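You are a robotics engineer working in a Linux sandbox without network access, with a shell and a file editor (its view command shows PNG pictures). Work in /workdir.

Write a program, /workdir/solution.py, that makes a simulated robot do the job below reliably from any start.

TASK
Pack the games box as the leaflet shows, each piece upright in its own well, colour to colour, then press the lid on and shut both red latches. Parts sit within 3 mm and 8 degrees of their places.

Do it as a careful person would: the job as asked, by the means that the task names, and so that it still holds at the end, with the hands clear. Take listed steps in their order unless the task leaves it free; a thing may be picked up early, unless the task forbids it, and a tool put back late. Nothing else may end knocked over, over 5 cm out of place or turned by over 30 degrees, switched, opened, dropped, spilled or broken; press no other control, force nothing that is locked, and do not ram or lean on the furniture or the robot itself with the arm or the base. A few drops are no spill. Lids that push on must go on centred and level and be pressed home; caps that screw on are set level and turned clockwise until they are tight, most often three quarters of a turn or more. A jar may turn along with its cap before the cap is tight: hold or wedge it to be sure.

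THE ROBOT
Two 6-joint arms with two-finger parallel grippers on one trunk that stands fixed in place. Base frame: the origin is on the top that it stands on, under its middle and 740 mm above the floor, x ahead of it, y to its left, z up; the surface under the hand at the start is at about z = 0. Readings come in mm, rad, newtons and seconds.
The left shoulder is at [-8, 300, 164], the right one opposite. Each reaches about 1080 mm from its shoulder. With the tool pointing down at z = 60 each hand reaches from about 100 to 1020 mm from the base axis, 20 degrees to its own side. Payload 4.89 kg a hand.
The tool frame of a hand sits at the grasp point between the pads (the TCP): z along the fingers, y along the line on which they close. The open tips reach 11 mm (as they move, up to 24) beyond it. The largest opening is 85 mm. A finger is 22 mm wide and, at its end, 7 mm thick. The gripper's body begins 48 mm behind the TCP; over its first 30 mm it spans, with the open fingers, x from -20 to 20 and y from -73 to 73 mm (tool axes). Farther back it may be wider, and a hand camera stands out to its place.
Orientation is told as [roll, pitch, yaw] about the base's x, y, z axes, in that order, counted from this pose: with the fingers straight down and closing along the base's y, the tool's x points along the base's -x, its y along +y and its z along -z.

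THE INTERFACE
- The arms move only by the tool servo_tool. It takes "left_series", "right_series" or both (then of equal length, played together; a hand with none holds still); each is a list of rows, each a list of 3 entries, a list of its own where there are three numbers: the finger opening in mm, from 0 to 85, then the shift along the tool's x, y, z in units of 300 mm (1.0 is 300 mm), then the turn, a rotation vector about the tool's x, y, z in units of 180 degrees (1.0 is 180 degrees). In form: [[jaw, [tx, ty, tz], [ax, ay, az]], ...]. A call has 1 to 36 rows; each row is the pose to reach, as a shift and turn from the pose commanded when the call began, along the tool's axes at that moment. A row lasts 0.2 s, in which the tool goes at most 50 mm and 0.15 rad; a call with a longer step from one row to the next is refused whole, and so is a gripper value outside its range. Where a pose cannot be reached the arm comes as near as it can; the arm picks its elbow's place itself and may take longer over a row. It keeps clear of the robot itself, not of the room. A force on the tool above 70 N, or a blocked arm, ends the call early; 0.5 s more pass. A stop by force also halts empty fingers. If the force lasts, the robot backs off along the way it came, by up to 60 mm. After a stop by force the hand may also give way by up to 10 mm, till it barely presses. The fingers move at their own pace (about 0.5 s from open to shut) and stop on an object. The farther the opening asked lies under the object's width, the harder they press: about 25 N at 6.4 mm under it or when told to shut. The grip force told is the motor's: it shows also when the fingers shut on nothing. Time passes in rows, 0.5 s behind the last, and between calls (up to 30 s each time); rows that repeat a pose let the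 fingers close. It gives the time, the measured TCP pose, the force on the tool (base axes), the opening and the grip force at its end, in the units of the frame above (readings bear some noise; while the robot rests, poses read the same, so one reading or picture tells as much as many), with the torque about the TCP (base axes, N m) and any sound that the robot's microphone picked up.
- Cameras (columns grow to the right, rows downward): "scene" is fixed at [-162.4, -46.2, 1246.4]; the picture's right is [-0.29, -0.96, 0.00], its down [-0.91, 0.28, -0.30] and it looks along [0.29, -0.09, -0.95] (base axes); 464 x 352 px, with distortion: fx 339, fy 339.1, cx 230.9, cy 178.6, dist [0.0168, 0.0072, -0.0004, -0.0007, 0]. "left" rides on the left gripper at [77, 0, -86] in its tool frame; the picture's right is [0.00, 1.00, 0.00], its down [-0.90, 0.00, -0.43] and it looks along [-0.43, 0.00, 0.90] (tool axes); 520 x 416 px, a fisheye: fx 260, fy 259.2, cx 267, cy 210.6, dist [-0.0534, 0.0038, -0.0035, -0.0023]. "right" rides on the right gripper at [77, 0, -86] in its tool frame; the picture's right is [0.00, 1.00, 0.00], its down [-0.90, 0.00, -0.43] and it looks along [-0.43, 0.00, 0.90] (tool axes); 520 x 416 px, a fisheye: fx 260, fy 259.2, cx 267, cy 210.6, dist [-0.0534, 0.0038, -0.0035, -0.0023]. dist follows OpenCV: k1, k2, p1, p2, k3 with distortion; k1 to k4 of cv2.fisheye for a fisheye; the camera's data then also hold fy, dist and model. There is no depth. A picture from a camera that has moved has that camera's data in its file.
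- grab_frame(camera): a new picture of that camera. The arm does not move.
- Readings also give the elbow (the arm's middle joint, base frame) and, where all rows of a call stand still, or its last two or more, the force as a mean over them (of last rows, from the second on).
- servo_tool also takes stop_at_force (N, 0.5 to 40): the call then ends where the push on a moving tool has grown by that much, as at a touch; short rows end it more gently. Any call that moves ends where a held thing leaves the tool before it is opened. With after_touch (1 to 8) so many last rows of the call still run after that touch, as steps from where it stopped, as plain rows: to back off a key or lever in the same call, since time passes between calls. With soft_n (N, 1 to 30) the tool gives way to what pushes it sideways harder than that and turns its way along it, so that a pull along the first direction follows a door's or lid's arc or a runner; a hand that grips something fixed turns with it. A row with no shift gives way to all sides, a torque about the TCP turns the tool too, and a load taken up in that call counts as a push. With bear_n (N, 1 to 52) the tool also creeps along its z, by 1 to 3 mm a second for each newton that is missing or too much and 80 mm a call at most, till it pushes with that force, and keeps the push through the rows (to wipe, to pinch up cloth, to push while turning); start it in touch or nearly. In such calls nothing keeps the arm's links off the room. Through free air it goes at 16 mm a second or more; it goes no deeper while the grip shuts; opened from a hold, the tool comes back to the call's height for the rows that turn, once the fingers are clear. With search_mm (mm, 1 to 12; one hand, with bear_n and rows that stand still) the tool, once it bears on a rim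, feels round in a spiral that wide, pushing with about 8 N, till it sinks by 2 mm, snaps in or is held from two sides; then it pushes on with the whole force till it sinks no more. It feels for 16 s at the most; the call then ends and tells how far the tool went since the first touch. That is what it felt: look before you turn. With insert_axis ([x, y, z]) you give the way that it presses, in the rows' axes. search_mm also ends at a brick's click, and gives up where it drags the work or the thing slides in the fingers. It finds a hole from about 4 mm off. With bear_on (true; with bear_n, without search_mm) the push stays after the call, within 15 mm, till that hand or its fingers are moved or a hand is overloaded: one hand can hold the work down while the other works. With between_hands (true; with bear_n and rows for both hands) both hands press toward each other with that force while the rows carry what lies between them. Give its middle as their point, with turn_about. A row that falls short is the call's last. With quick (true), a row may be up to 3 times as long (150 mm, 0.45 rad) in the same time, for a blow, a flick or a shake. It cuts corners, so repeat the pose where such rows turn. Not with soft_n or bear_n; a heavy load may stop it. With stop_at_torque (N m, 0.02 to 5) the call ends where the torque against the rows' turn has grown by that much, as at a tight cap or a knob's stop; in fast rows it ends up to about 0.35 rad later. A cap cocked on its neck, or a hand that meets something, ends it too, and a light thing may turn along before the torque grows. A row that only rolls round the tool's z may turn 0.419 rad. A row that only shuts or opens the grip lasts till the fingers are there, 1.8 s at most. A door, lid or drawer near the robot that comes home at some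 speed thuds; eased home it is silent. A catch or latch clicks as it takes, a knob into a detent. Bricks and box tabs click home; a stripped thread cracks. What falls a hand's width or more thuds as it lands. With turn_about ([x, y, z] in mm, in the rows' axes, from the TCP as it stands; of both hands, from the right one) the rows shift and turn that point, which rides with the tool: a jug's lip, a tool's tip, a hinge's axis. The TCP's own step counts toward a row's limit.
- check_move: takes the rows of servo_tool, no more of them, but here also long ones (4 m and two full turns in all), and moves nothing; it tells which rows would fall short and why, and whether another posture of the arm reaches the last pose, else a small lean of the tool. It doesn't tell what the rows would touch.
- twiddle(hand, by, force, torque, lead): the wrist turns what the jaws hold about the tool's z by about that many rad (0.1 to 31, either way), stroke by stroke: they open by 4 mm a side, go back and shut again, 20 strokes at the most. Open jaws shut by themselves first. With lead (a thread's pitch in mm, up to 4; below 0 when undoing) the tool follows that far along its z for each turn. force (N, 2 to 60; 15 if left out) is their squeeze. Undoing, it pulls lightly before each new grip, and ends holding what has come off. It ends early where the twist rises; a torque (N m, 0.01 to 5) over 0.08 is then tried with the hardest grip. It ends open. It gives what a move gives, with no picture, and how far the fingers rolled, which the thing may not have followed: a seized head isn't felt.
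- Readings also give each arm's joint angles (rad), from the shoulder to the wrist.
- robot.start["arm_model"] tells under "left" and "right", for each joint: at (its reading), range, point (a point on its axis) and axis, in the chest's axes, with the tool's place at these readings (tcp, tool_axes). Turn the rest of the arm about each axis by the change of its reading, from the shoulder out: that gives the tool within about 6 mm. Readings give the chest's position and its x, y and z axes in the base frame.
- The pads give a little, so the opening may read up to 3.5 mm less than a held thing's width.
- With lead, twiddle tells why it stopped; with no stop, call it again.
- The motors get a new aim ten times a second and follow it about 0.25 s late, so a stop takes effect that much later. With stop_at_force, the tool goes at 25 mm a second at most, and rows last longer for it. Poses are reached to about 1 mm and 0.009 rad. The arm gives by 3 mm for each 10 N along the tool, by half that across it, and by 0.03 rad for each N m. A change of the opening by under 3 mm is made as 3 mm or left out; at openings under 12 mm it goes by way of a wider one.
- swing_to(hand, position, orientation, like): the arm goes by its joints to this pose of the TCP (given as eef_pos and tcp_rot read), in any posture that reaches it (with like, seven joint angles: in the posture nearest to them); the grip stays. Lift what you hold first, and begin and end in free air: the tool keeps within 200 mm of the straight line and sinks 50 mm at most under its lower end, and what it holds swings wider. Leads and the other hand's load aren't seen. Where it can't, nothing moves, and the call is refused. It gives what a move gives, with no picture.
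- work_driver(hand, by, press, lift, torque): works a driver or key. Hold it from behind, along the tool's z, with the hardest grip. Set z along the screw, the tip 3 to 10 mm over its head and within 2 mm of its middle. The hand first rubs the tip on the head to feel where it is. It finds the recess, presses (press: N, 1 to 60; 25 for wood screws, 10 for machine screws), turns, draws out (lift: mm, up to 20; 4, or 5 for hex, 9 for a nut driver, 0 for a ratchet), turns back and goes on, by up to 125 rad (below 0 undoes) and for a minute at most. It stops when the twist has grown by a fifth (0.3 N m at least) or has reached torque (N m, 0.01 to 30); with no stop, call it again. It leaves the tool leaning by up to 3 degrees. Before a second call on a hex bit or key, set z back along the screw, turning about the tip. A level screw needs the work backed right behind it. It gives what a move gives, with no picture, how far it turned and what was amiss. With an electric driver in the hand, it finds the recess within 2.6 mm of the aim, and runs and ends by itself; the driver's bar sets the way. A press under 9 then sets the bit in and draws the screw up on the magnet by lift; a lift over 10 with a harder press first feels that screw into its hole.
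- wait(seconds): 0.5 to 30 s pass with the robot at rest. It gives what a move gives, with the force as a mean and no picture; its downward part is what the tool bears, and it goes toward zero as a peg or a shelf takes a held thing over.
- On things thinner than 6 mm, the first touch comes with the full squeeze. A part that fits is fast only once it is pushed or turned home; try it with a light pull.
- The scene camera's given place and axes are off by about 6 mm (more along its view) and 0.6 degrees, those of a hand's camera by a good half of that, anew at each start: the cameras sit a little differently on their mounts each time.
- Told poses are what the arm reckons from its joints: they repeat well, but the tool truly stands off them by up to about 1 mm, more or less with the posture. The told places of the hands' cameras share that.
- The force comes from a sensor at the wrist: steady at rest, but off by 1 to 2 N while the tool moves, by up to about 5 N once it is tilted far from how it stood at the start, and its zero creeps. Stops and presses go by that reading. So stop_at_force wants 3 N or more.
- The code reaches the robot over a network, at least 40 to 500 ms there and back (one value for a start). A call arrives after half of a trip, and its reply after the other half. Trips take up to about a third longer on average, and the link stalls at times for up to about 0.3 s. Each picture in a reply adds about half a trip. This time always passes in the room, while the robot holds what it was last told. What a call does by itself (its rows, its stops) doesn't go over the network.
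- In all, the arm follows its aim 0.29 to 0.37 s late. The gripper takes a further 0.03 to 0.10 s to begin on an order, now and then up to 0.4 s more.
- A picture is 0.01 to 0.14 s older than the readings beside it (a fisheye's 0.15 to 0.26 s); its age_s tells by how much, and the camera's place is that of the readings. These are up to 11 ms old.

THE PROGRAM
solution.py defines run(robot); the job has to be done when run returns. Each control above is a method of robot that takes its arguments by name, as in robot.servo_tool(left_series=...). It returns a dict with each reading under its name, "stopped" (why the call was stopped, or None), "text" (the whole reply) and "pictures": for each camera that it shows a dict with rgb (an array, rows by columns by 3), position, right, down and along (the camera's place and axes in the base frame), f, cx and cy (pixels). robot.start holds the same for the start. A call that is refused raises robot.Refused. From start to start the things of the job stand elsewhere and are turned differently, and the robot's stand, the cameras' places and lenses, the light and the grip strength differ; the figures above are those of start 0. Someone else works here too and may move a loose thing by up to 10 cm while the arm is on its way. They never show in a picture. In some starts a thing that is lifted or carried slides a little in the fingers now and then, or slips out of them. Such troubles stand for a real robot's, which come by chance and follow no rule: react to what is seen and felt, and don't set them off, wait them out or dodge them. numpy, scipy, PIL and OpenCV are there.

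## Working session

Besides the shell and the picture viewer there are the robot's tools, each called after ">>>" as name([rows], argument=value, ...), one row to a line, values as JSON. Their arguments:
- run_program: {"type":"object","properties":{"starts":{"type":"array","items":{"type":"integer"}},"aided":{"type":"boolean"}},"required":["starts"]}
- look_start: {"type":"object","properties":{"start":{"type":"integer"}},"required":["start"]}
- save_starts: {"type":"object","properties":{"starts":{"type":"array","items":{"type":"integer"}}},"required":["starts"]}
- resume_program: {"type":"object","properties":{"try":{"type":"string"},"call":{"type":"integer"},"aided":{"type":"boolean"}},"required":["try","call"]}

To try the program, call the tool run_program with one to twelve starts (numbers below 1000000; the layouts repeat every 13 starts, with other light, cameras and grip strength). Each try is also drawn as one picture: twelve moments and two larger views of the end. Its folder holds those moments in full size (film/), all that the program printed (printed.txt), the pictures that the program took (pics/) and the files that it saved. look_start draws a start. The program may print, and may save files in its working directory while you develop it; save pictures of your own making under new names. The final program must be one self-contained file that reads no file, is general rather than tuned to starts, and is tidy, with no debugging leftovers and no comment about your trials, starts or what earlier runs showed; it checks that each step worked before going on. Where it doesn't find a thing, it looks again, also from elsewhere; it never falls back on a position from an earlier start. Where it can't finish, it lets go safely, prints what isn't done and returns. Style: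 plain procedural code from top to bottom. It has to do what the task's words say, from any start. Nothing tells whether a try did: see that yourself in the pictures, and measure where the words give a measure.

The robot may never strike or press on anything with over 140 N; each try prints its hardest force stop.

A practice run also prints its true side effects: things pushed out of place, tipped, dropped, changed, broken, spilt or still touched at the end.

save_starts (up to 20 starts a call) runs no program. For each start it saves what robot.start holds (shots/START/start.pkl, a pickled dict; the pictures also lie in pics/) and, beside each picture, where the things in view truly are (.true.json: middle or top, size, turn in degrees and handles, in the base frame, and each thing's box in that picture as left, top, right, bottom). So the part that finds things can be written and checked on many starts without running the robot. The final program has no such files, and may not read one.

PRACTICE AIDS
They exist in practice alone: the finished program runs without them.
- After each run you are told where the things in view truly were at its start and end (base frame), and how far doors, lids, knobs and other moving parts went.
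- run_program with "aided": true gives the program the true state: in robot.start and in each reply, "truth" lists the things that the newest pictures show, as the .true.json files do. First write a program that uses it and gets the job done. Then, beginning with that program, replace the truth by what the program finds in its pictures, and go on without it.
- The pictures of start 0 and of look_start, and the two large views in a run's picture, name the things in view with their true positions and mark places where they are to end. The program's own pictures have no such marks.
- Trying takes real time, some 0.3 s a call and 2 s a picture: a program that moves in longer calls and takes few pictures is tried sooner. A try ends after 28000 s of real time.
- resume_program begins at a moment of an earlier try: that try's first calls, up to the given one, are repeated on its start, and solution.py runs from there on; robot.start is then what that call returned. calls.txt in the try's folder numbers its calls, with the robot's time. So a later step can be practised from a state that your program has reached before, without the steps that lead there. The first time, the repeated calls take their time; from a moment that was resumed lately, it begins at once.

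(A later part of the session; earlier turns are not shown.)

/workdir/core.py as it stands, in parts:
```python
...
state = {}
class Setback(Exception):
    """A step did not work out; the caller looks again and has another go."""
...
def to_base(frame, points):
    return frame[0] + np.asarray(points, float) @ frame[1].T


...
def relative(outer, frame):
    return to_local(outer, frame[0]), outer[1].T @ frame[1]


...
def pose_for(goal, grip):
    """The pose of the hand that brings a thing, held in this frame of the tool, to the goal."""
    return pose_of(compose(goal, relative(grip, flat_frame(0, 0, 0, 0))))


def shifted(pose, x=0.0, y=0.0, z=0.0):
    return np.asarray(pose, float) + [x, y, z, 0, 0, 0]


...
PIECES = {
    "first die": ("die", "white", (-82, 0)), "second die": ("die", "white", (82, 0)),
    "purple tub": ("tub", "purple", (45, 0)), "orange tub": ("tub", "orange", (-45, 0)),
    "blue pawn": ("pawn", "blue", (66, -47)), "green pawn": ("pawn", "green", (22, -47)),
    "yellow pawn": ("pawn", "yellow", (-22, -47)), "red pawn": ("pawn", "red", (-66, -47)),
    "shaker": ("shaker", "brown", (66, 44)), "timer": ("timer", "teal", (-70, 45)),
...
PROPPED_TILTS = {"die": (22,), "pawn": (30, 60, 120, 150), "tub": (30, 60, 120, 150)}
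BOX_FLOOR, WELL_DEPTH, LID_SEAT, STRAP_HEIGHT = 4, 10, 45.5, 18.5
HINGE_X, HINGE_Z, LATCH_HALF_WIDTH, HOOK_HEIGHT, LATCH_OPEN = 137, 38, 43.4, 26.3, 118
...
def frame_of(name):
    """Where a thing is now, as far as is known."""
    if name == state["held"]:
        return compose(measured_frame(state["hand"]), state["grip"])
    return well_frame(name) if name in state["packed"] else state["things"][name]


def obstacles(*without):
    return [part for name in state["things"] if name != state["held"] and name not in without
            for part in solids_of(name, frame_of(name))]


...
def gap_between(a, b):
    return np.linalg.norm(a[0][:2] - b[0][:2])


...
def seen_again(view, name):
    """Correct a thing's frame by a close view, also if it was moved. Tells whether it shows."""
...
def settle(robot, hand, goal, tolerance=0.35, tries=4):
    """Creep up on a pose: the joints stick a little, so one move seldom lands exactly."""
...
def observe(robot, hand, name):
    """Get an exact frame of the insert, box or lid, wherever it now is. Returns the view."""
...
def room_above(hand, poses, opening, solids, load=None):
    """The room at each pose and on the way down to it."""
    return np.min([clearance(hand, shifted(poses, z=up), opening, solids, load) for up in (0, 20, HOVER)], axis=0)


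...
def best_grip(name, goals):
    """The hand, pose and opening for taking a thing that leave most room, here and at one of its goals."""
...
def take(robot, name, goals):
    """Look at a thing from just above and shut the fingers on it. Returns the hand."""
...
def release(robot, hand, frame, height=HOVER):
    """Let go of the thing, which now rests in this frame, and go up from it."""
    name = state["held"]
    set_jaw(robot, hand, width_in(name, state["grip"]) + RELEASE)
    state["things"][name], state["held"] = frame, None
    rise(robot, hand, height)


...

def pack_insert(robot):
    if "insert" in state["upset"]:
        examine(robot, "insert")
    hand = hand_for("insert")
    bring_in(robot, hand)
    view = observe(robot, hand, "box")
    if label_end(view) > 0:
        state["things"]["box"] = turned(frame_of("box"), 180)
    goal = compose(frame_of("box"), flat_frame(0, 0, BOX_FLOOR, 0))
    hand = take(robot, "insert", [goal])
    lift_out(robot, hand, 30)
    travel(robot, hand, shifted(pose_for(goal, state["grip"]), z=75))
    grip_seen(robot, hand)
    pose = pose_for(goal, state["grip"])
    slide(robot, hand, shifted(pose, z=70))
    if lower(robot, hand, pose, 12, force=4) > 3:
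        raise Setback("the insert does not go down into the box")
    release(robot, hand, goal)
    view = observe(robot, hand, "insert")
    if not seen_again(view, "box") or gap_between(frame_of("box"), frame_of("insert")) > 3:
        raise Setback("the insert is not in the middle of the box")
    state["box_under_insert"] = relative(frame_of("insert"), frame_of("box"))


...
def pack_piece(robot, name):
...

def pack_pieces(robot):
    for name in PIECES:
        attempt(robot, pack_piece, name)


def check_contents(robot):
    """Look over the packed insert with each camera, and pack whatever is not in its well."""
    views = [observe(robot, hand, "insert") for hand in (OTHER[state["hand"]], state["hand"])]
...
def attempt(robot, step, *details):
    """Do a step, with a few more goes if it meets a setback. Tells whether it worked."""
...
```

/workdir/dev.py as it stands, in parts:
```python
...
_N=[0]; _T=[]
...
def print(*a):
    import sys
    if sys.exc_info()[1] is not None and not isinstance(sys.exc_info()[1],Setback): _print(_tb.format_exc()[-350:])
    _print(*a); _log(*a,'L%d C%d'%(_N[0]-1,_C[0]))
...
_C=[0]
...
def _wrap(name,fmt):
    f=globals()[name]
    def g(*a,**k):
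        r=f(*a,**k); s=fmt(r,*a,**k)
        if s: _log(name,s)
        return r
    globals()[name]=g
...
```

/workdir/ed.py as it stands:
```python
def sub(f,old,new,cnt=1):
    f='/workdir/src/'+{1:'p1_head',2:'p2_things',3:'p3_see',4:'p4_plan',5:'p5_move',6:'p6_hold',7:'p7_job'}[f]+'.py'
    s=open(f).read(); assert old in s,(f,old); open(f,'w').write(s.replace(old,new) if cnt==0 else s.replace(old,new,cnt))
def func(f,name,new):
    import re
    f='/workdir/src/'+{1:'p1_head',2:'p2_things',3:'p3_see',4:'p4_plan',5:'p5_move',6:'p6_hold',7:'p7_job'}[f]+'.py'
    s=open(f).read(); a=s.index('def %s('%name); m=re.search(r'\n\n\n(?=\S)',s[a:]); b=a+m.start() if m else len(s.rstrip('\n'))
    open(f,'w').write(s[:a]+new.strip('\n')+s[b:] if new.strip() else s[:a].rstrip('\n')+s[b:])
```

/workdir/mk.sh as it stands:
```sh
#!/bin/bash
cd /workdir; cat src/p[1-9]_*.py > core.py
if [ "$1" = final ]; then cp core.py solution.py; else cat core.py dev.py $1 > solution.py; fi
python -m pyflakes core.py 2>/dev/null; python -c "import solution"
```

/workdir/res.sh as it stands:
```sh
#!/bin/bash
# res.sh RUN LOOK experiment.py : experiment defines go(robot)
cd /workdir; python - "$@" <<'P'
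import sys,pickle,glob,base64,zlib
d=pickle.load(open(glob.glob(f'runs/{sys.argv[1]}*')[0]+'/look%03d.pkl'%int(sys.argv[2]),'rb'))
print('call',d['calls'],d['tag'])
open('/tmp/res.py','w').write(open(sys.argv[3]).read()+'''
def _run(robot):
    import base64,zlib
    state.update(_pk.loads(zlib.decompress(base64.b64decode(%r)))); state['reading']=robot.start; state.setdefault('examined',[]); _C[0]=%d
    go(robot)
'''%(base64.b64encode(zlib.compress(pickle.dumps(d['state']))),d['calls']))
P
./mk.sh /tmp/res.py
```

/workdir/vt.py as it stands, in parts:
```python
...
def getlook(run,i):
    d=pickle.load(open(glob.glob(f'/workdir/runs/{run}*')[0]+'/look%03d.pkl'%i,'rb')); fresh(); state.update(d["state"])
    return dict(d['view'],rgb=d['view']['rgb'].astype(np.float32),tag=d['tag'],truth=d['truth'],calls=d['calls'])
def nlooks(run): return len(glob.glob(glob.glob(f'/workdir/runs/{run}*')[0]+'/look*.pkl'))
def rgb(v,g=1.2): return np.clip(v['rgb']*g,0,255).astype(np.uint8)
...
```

```bash
cd /workdir && cp -r src src_v4 && python - <<'E'
from ed import *
sub(7,'''def pack_insert(robot):
''','''def insert_offset(robot, hand):
    """Measure how far the insert lies off the middle of the box."""
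    if not seen_again(observe(robot, hand, "insert"), "box"):
        raise Setback("the box is not to be seen round the insert")
    state["box_under_insert"] = relative(frame_of("insert"), frame_of("box"))
    return gap_between(frame_of("box"), frame_of("insert"))


def pack_insert(robot):
''')
sub(7,'''    view = observe(robot, hand, "insert")
    if not seen_again(view, "box") or gap_between(frame_of("box"), frame_of("insert")) > 3:
        raise Setback("the insert is not in the middle of the box")
    state["box_under_insert"] = relative(frame_of("insert"), frame_of("box"))
''','''    if insert_offset(robot, hand) > 3:
        raise Setback("the insert is not in the middle of the box")
    state["origins"]["insert"] = None
''')
func(7,'pack_pieces','''
def centre_insert(robot):
    """Slide the insert back to the middle of the box if the packing has nudged it aside."""
    if insert_offset(robot, state["hand"]) < INSERT_LEEWAY:
        return
    hand = take(robot, "insert", [frame_of("insert")])
    insert = state["things"]["insert"]
    goal = (to_base(insert, state["box_under_insert"][0] * [1, 1, 0]), insert[1])
    settle(robot, hand, shifted(pose_for(goal, state["grip"]), z=0.7))
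    release(robot, hand, goal)
    if insert_offset(robot, hand) > INSERT_LEEWAY:
        raise Setback("the insert did not slide to the middle of the box")


def pack_pieces(robot):
    for name in PIECES:
        attempt(robot, pack_piece, name)
    attempt(robot, centre_insert)
''')
sub(7,'''    for name in PIECES:
        if name not in state["packed"]:
            pack_piece(robot, name)
''','''    for name in PIECES:
        if name not in state["packed"]:
            pack_piece(robot, name)
    if gap_between(frame_of("box"), frame_of("insert")) > 3 and insert_offset(robot, state["hand"]) > 3:
        raise Setback("the insert is not in the middle of the box")
''')
sub(2,'BOX_FLOOR, WELL_DEPTH, LID_SEAT, STRAP_HEIGHT = 4, 10, 45.5, 18.5','BOX_FLOOR, WELL_DEPTH, LID_SEAT, STRAP_HEIGHT, INSERT_LEEWAY = 4, 10, 45.5, 18.5, 2')
E
cat > t55.py <<'E'
from vt import *
for d in sorted(sum((glob.glob('runs/%s_*'%p) for p in sys.argv[1:]),[])):
    run=d[5:]
    for i in range(nlooks(run)):
        v=getlook(run,i)
        if v['tag']=='look_over<observe' and len(state['packed'])==11:
            if 'cards' in state['things']: state['things']['card pack']=state['things'].pop('cards'); state['packed']=['card pack' if p=='cards' else p for p in state['packed']]
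            ok=seen_again(v,'insert'),seen_again(v,'box')
            g=best_grip('insert',[frame_of('insert')])
            print(run,i,v['calls'],ok,'%.1f'%gap_between(frame_of('box'),frame_of('insert')),g, g and room_above(g[0],g[1][None],g[2],obstacles('insert')))
            break
E
timeout 550 python t55.py 054 049
```

```text
049_start61 52 423 (True, True) 0.6 ('right', array([274.52, 144.52,  46.65, -89.67,   0.  ,   0.  ]), np.float64(27.0)) [10.34]
049_start62 51 432 (True, True) 0.6 ('left', array([285.68,  16.19,  46.65,  91.52,   0.  ,   0.  ]), np.float64(27.0)) [10.34]
049_start63 51 415 (True, True) 0.5 ('left', array([292.1 ,  90.33,  46.65,  90.32,   0.  ,   0.  ]), np.float64(27.0)) [10.34]
049_start64 52 442 (True, True) 2.0 ('right', array([272.39, 124.01,  46.65,  89.5 ,   0.  ,   0.  ]), np.float64(27.0)) [10.34]
049_start65 51 412 (True, True) 0.8 ('right', array([199.31,  97.05,  46.65, -72.37,   0.  ,   0.  ]), np.float64(27.0)) [10.34]
049_start66 51 428 (True, True) 0.7 ('right', array([224.9 ,  88.45,  46.65,   9.16,   0.  ,   0.  ]), np.float64(27.0)) [10.34]
049_start67 57 460 (True, True) 1.4 ('left', array([256.81, 160.26,  46.65,  89.4 ,   0.  ,   0.  ]), np.float64(27.0)) [10.34]
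049_start68 52 425 (True, True) 1.3 ('right', array([252.88,  46.79,  46.65,  87.1 ,   0.  ,   0.  ]), np.float64(27.0)) [10.34]
049_start69 51 407 (True, True) 0.7 ('left', array([275.78, 119.6 ,  46.65,  90.24,   0.  ,   0.  ]), np.float64(27.0)) [10.34]
049_start70 53 414 (True, True) 0.6 ('left', array([264.34, 160.82,  46.65, -91.45,   0.  ,   0.  ]), np.float64(27.0)) [10.34]
049_start71 57 452 (True, True) 0.7 ('left', array([302.12, 180.93,  46.65,   0.15,   0.  ,   0.  ]), np.float64(27.0)) [10.34]
049_start72 51 408 (True, True) 1.6 ('left', array([304.59, 221.58,  46.65,  -9.32,   0.  ,   0.  ]), np.float64(27.0)) [10.34]
054_start113 51 408 (True, True) 1.8 ('right', array([276.5 , 145.56,  46.65,  90.06,   0.  ,   0.  ]), np.float64(27.0)) [10.34]
054_start114 58 461 (True, True) 2.0 ('left', array([288.76,  15.58,  46.65,  91.29,   0.  ,   0.  ]), np.float64(27.0)) [10.34]
054_start115 52 423 (True, True) 1.6 ('left', array([294.23,  91.3 ,  46.65,  90.2 ,   0.  ,   0.  ]), np.float64(27.0)) [10.34]
054_start116 51 431 (True, True) 0.5 ('right', array([268.41, 122.48,  46.65, -89.02,   0.  ,   0.  ]), np.float64(27.0)) [10.34]
054_start117 51 430 (True, True) 1.1 ('right', array([198.08,  96.7 ,  46.65, 107.66,   0.  ,   0.  ]), np.float64(27.0)) [10.34]
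054_start118 51 409 (True, True) 0.6 ('right', array([223.6 ,  85.8 ,  46.65,   8.79,   0.  ,   0.  ]), np.float64(27.0)) [10.34]
054_start119 52 430 (True, True) 0.5 ('left', array([255.74, 158.44,  46.65,  89.76,   0.  ,   0.  ]), np.float64(27.0)) [10.34]
054_start120 58 449 (True, True) 1.2 ('right', array([251.65,  45.36,  46.65,  87.37,   0.  ,   0.  ]), np.float64(27.0)) [10.34]
054_start121 52 422 (True, True) 0.6 ('right', array([275.35, 120.27,  46.65, -90.  ,   0.  ,   0.  ]), np.float64(27.0)) [10.34]
054_start122 53 419 (True, True) 0.6 ('left', array([262.21, 160.54,  46.65, -91.69,   0.  ,   0.  ]), np.float64(27.0)) [10.34]
054_start123 51 408 (True, True) 0.9 ('left', array([303.6 , 182.06,  46.65,   0.15,   0.  ,   0.  ]), np.float64(27.0)) [10.34]
054_start125 57 466 (True, True) 1.7 ('left', array([ 316.31,  -18.61,   46.65, -179.72,    0.  ,    0.  ]), np.float64(27.0)) [10.34]
```

```bash
cd /workdir && cat > e33.py <<'E'
_wrap('insert_offset',lambda r,*a:'%.2f %s L%d C%d'%(r,state['box_under_insert'][0],_N[0]-1,_C[0]))
def go(robot):
    global INSERT_LEEWAY
    INSERT_LEEWAY=1.2
    state['origins']['insert']=None
    for s in (centre_insert,check_contents,put_lid_on,press_lid,shut_latches,return_box,let_go):
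        print(s.__name__,attempt(robot,s))
    print(insert_offset.__name__,state['box_under_insert'][0])
E
./res.sh 054_start114 58 e33.py
```

```text
call 461 look_over<observe
```

>>> resume_program(try="054_start114", call=461)

```text
start 114: the program ran to its end; ended at 894 s after 131 calls; force stops 0; side effects: none; picture: runs/055_start114/film.png
truly, at the start (base frame, mm): games box middle [286.0, 16.0, 29.0], turned -88.0 degrees; wooden insert middle [461.0, -321.0, 19.0], turned -81.0 degrees; pawn middle [58.0, -69.0, 20.0], turned -123.0 degrees; pawn middle [100.0, -163.0, 20.0], turned -161.0 degrees; pawn middle [263.0, -244.0, 20.0], turned 28.0 degrees; pawn middle [203.0, -372.0, 20.0], turned -153.0 degrees; die middle [155.0, -16.0, 11.0], turned -73.0 degrees; counter tub middle [283.0, -333.0, 17.0], turned 100.0 degrees; die middle [432.0, -90.0, 11.0], turned -160.0 degrees; counter tub middle [426.0, -22.0, 17.0], turned -64.0 degrees; sand timer middle [14.0, -233.0, 21.0], turned 80.0 degrees; card pack middle [232.0, -175.0, 21.0], turned 84.0 degrees; dice shaker middle [312.0, -207.0, 20.0], turned 79.0 degrees; games box lid middle [311.0, 322.0, 10.0], turned -176.0 degrees; games box leaflet middle [585.0, 89.0, 133.0], turned -90.0 degrees; tennis ball middle [324.0, -511.0, 38.0], turned 85.0 degrees
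truly, at the end (base frame, mm): games box lid middle [287.0, 12.0, 55.0], turned -88.0 degrees; games box left latch middle [283.0, 147.0, 54.0], turned to -0.0 degrees (shut 0.0, open 120.0); games box right latch middle [290.0, -122.0, 54.0], turned to -0.0 degrees (shut 0.0, open 120.0); games box leaflet middle [585.0, 89.0, 133.0], turned -90.0 degrees
truly, parts that move: games box right latch turns from 0 (shut) to 120 (open) degrees: 118 at the start, -0 to 119 on the way, -0 at the end; games box left latch turns from 0 (shut) to 120 (open) degrees: 118 at the start, -0 to 119.2 on the way, -0 at the end
centre_insert True
check_contents True
put_lid_on True
g True
shut_latches True
return_box True
let_go True
g [-0.3  0.1 -4. ]
cpu 3 looks 13 calls 592
```

```bash
cd /workdir && cat runs/055_start114/log.txt | cut -c1-200; ./res.sh 054_start113 51 e33.py
```

```text
  699 insert_offset 1.92 [ 0.5 -1.9 -4. ] L0 C465
  714 take insert left [287.3  15.2  45.9  91.1  -0.4  -0.4] w12.1 dx0.0 L1 C478
  724 insert_offset 0.29 [-0.3  0.1 -4. ] L2 C485
  724 centre_insert True L2 C485
  757 check_contents True L4 C499
  777 take lid left [311.3 321.6  34.8   4.3  -0.   -0.3] w27.3 dx-0.6 L6 C516
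  787       heard snap call 526
  792 lower -1.1 at [286.3  14.9  81.1  91.7   0.2  -0.4] miss [ 0.3 -0.3] L7
  795 put_lid_on True L7 C528
  803 press_lid C533
  803 g True L7 C533
  808 latch_state 1 open L8 C537
  808 latch_state -1 open L8 C537
  829 latch_state 1 open L9 C550
  829 latch_state -1 raised L9 C550
  842 snap_latch -1 C559
  847 latch_state 1 open L10 C563
  847 latch_state -1 shut L10 C563
  873 latch_state 1 raised L11 C578
  873 latch_state -1 shut L11 C578
  885 snap_latch 1 C586
  891 latch_state 1 shut L12 C590
  891 latch_state -1 shut L12 C590
  891 shut_latches True L12 C590
  891 return_box True L12 C590
  894 let_go True L12 C592
  894 g [-0.3  0.1 -4. ] L12 C592
  894 cpu 3 looks 13 calls 592 L12 C592
call 408 look_over<observe
```

>>> resume_program(try="054_start113", call=408)

```text
start 113: the program ran to its end; ended at 940 s after 139 calls; force stops 0; side effects: none; picture: runs/056_start113/film.png
truly, at the start (base frame, mm): games box middle [275.0, 146.0, 29.0], turned -90.0 degrees; wooden insert middle [505.0, -211.0, 19.0], turned -150.0 degrees; pawn middle [208.0, -212.0, 20.0], turned 16.0 degrees; pawn middle [173.0, -158.0, 20.0], turned 99.0 degrees; pawn middle [230.0, -299.0, 20.0], turned 124.0 degrees; pawn middle [365.0, -29.0, 20.0], turned -119.0 degrees; die middle [422.0, -16.0, 11.0], turned 65.0 degrees; counter tub middle [142.0, -243.0, 17.0], turned -121.0 degrees; die middle [190.0, -342.0, 11.0], turned 98.0 degrees; counter tub middle [263.0, -129.0, 17.0], turned -154.0 degrees; sand timer middle [422.0, 118.0, 21.0], turned 140.0 degrees; card pack middle [182.0, -97.0, 21.0], turned -139.0 degrees; dice shaker middle [138.0, -9.0, 20.0], turned 167.0 degrees; games box lid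 middle [309.0, 451.0, 10.0], turned -178.0 degrees; games box leaflet middle [584.0, 170.0, 133.0], turned -90.0 degrees; games box left latch middle [274.0, 299.0, 32.0], turned to 118.0 degrees (shut 0.0, open 120.0)
truly, at the end (base frame, mm): games box lid middle [276.0, 147.0, 55.0], turned -89.0 degrees; games box left latch middle [275.0, 281.0, 54.0], turned to -0.0 degrees (shut 0.0, open 120.0); games box right latch middle [277.0, 12.0, 54.0], turned to -0.0 degrees (shut 0.0, open 120.0); games box leaflet middle [584.0, 170.0, 133.0], turned -90.0 degrees
truly, parts that move: games box left latch turns from 0 (shut) to 120 (open) degrees: 118 at the start, -0 to 118.9 on the way, -0 at the end; games box right latch turns from 0 (shut) to 120 (open) degrees: 118 at the start, -0 to 118.7 on the way, -0 at the end
centre_insert True
check_contents True
put_lid_on True
g True
shut_latches True
return_box True
let_go True
g [ 0.  0. -4.]
cpu 3 looks 13 calls 547
```

```bash
cd /workdir && head -6 runs/056_start113/log.txt | cut -c1-200; python - <<'E'
from vt import *
ims=[]
for run in ('055_start114','056_start113'):
    for i in (0,1,2):
        v=getlook(run,i); ims.append(rgb(v))
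im=np.vstack([np.hstack(ims[:3]),np.hstack(ims[3:])])
cv2.imwrite('v/a.png',im[...,::-1])
E
```

```text
  695 insert_offset 1.79 [ 0.4 -1.7 -4. ] L0 C412
  713 take insert right [276.4 145.8  46.5  90.   -0.2   0.2] w11.9 dx0.4 L1 C425
  727 insert_offset 0.06 [ 0.  0. -4.] L2 C434
  727 centre_insert True L2 C434
  767 check_contents True L4 C450
  800 take lid left [324.3 451.5  35.2   2.5  -0.    0. ] w27.1 dx16.0 L6 C466
```

View /workdir/v/a.png

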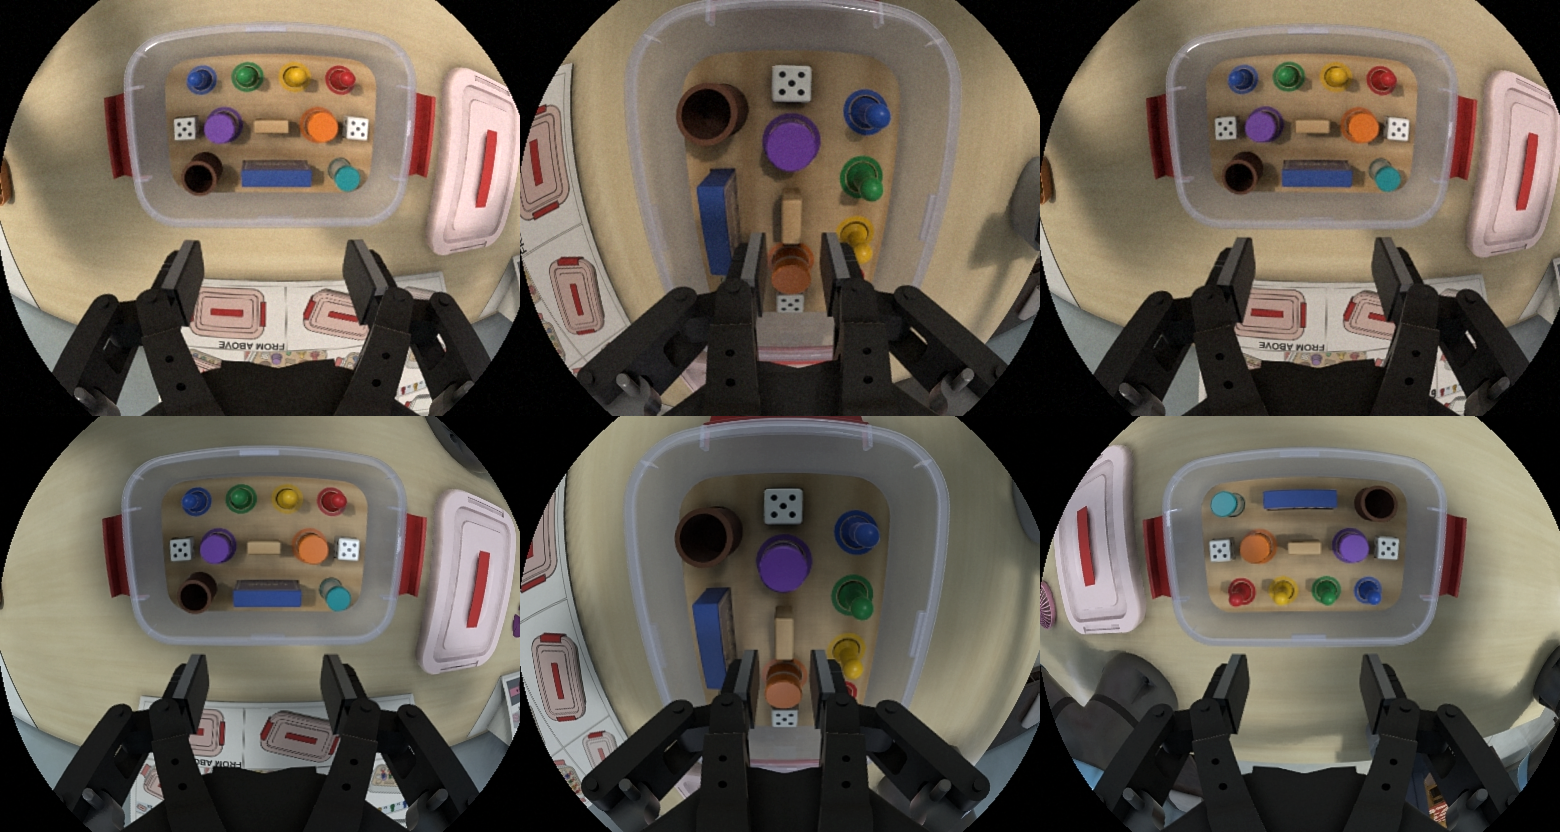

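```bash
cd /workdir && ./mk.sh final && awk 'length>120{print FILENAME": "FNR}' solution.py; wc -l solution.py; grep -n "open(\|pickle\|truth\|start[0-9]\|TODO" solution.py; grep -n "#" solution.py | cut -c1-160; sed -n '/^def insert_offset/,/^def put_lid_on/p' solution.py | head -130; cat t53.py
```

```text
1900 solution.py
16:# ---------------------------------------------------------------- the robot
28:# Hand places (x, y, yaw) that overlook the table, and nearer ones for a search.
36:# What is known at the moment: the last readings, the hand at work, the jaw orders, the
37:# corrections of the camera mounts, the frames of the things seen and what the hand carries.
49:# ---------------------------------------------------------------- geometry
142:# ---------------------------------------------------------------- the things
144:# Colours as two tints relative to the table top, with the least and the most brightness.
154:# The pieces in the leaflet's order: kind, colour and the place of the well in the insert.
163:# Half length, half width, height and corner radius; the origin is the middle of the foot.
173:# How a thing is held: its width there, the height of the finger tips, and how far off its middle at most.
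176:# By how much a fallen thing may be tipped over, and a piece also when it is propped up in the box.
181:# The way of the finger tip's edge round a hinge while it shuts the latch: mm outward and upward.
325:# ---------------------------------------------------------------- pictures
563:# ---------------------------------------------------------------- finding things
797:# ---------------------------------------------------------------- clearance and routes
945:# ---------------------------------------------------------------- moving
1085:# ---------------------------------------------------------------- looking about
1211:# ---------------------------------------------------------------- taking and setting down
1572:# ---------------------------------------------------------------- the job
def insert_offset(robot, hand):
    """Measure how far the insert lies off the middle of the box."""
    if not seen_again(observe(robot, hand, "insert"), "box"):
        raise Setback("the box is not to be seen round the insert")
    state["box_under_insert"] = relative(frame_of("insert"), frame_of("box"))
    return gap_between(frame_of("box"), frame_of("insert"))


def pack_insert(robot):
    if "insert" in state["upset"]:
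        examine(robot, "insert")
    hand = hand_for("insert")
    bring_in(robot, hand)
    view = observe(robot, hand, "box")
    if label_end(view) > 0:
        state["things"]["box"] = turned(frame_of("box"), 180)
    goal = compose(frame_of("box"), flat_frame(0, 0, BOX_FLOOR, 0))
    hand = take(robot, "insert", [goal])
    lift_out(robot, hand, 30)
    travel(robot, hand, shifted(pose_for(goal, state["grip"]), z=75))
    grip_seen(robot, hand)
    pose = pose_for(goal, state["grip"])
    slide(robot, hand, shifted(pose, z=70))
    if lower(robot, hand, pose, 12, force=4) > 3:
        raise Setback("the insert does not go down into the box")
    release(robot, hand, goal)
    if insert_offset(robot, hand) > 3:
        raise Setback("the insert is not in the middle of the box")
    state["origins"]["insert"] = None


def sits_in_well(view, name):
    frame, support, _ = fit([view], name, well_frame(name), (6, 6, 0, 0, 0, 0), reaches=(3, 2))
    return support > 0.4 and gap_between(frame, well_frame(name)) < 2.5


def fills_well(view, name):
    """Whether a piece's colour shows all the way up from its well."""
    radius, _, height, _ = SIZES[kind_of(name)]
    levels = {"pawn": (12, 34), "shaker": (20, 30)}.get(kind_of(name), [height])
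    rings = [to_base(well_frame(name), disc(min(0.5 * radius, 5), level)) for level in levels]
    colours = colours_at(view, pixels(view, np.array(rings)))
    if name == "shaker":
        return np.median(colours.mean(2)) < 0.2
    return likeness(colours, PIECES[name][1]).mean(1).min() > 0.4


def insert_seen(view):
    """Correct the frames of the insert and the box round it by a close view. Tells whether it shows."""
    seen = seen_again(view, "insert")
    state["things"]["box"] = compose(frame_of("insert"), state["box_under_insert"])
    return seen


def pose_in_well(name, turn):
    return pose_for(compose(well_frame(name), turn), state["grip"])


def pack_piece(robot, name):
    if name in state["upset"]:
        stand_up(robot, name)
        if is_home(name):
            note_packed(name)
            return
    hand = take(robot, name, alike_frames(name, well_frame(name)))
    lift_out(robot, hand, 20)
    turn = relative(well_frame(name), best_goal(hand, name, state["grip"], alike_frames(name, well_frame(name)))[1])
    travel(robot, hand, shifted(pose_in_well(name, turn), z=HOVER + 10))
    if not insert_seen(grip_seen(robot, hand)):
        if not insert_seen(look_over(robot, hand, "insert")):
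            raise Setback("the insert is not to be seen")
        travel(robot, hand, shifted(pose_in_well(name, turn), z=HOVER + 10))
    pose = pose_in_well(name, turn)
    slide(robot, hand, shifted(pose, z=HOVER))
    if ease_in(robot, hand, pose, WELL_DEPTH + 3, force=6) > 7:
        raise Setback(f"the {name} does not go into its well")
    release(robot, hand, well_frame(name), HOVER + 10)
    note_packed(name)
    view = look(robot, hand)
    if not insert_seen(view):
        view = observe(robot, hand, "insert")
    if not (sits_in_well(view, name) or fills_well(view, name)):
        note_astray(name)
        raise Setback(f"the {name} does not stand in its well")


def centre_insert(robot):
    """Slide the insert back to the middle of the box if the packing has nudged it aside."""
    if insert_offset(robot, state["hand"]) < INSERT_LEEWAY:
        return
    hand = take(robot, "insert", [frame_of("insert")])
    insert = state["things"]["insert"]
    goal = (to_base(insert, state["box_under_insert"][0] * [1, 1, 0]), insert[1])
    settle(robot, hand, shifted(pose_for(goal, state["grip"]), z=0.7))
    release(robot, hand, goal)
    if insert_offset(robot, hand) > INSERT_LEEWAY:
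        raise Setback("the insert did not slide to the middle of the box")


def pack_pieces(robot):
    for name in PIECES:
        attempt(robot, pack_piece, name)
    attempt(robot, centre_insert)


def check_contents(robot):
    """Look over the packed insert with each camera, and pack whatever is not in its well."""
    views = [observe(robot, hand, "insert") for hand in (OTHER[state["hand"]], state["hand"])]
    state["things"]["box"] = compose(frame_of("insert"), state["box_under_insert"])
    for name in PIECES:
        if name in state["packed"] and not any(fills_well(view, name) for view in views):
            note_astray(name)
    for name in PIECES:
        if name not in state["packed"]:
            pack_piece(robot, name)
    if gap_between(frame_of("box"), frame_of("insert")) > 3 and insert_offset(robot, state["hand"]) > 3:
        raise Setback("the insert is not in the middle of the box")


def put_lid_on(robot):
# sheet of the last open-box overview in each try of a batch (works without the dev tail)
from vt import *
import json,re
tiles=[]
for d in sorted(sum((glob.glob('runs/%s_*'%p) for p in sys.argv[1:]),[])):
    fs=sorted(glob.glob(d+'/pics/*.json'),key=lambda f:int(f.split('/')[-1].split('_')[0]))
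    J=[(f,json.load(open(f))) for f in fs if 'true' not in f and 'scene' not in f and '000_' not in f]
    best=None
    for f,j in J:
        if abs(j['position'][2]-266)>4: continue
        im=cv2.imread(f[:-5]+'.png')[...,::-1].astype(np.float32)
        c=im[60:300,130:400]; t=c/(c.mean(2,keepdims=True)+20)
        purple=((t[...,2]-t[...,1]>0.45)&(t[...,0]-t[...,1]>0.15)).sum(); teal=((t[...,1]-t[...,0]>0.45)&(t[...,2]-t[...,0]>0.45)).sum()
        if purple>150 and teal>60: best=f
    im=cv2.imread(best[:-5]+'.png')[30:230,117:417] if best else np.zeros((200,300,3),np.uint8)
    im=cv2.resize(im,None,fx=1.3,fy=1.3,interpolation=cv2.INTER_CUBIC)
    cv2.putText(im,d[5:]+' '+(best or '/').split('/')[-1][:3],(3,14),0,.5,(0,0,255),2); tiles.append(im)
while len(tiles)%4: tiles.append(tiles[0]*0)
cv2.imwrite('v/a.png',np.vstack([np.hstack(tiles[i:i+4]) for i in range(0,len(tiles),4)]))
```

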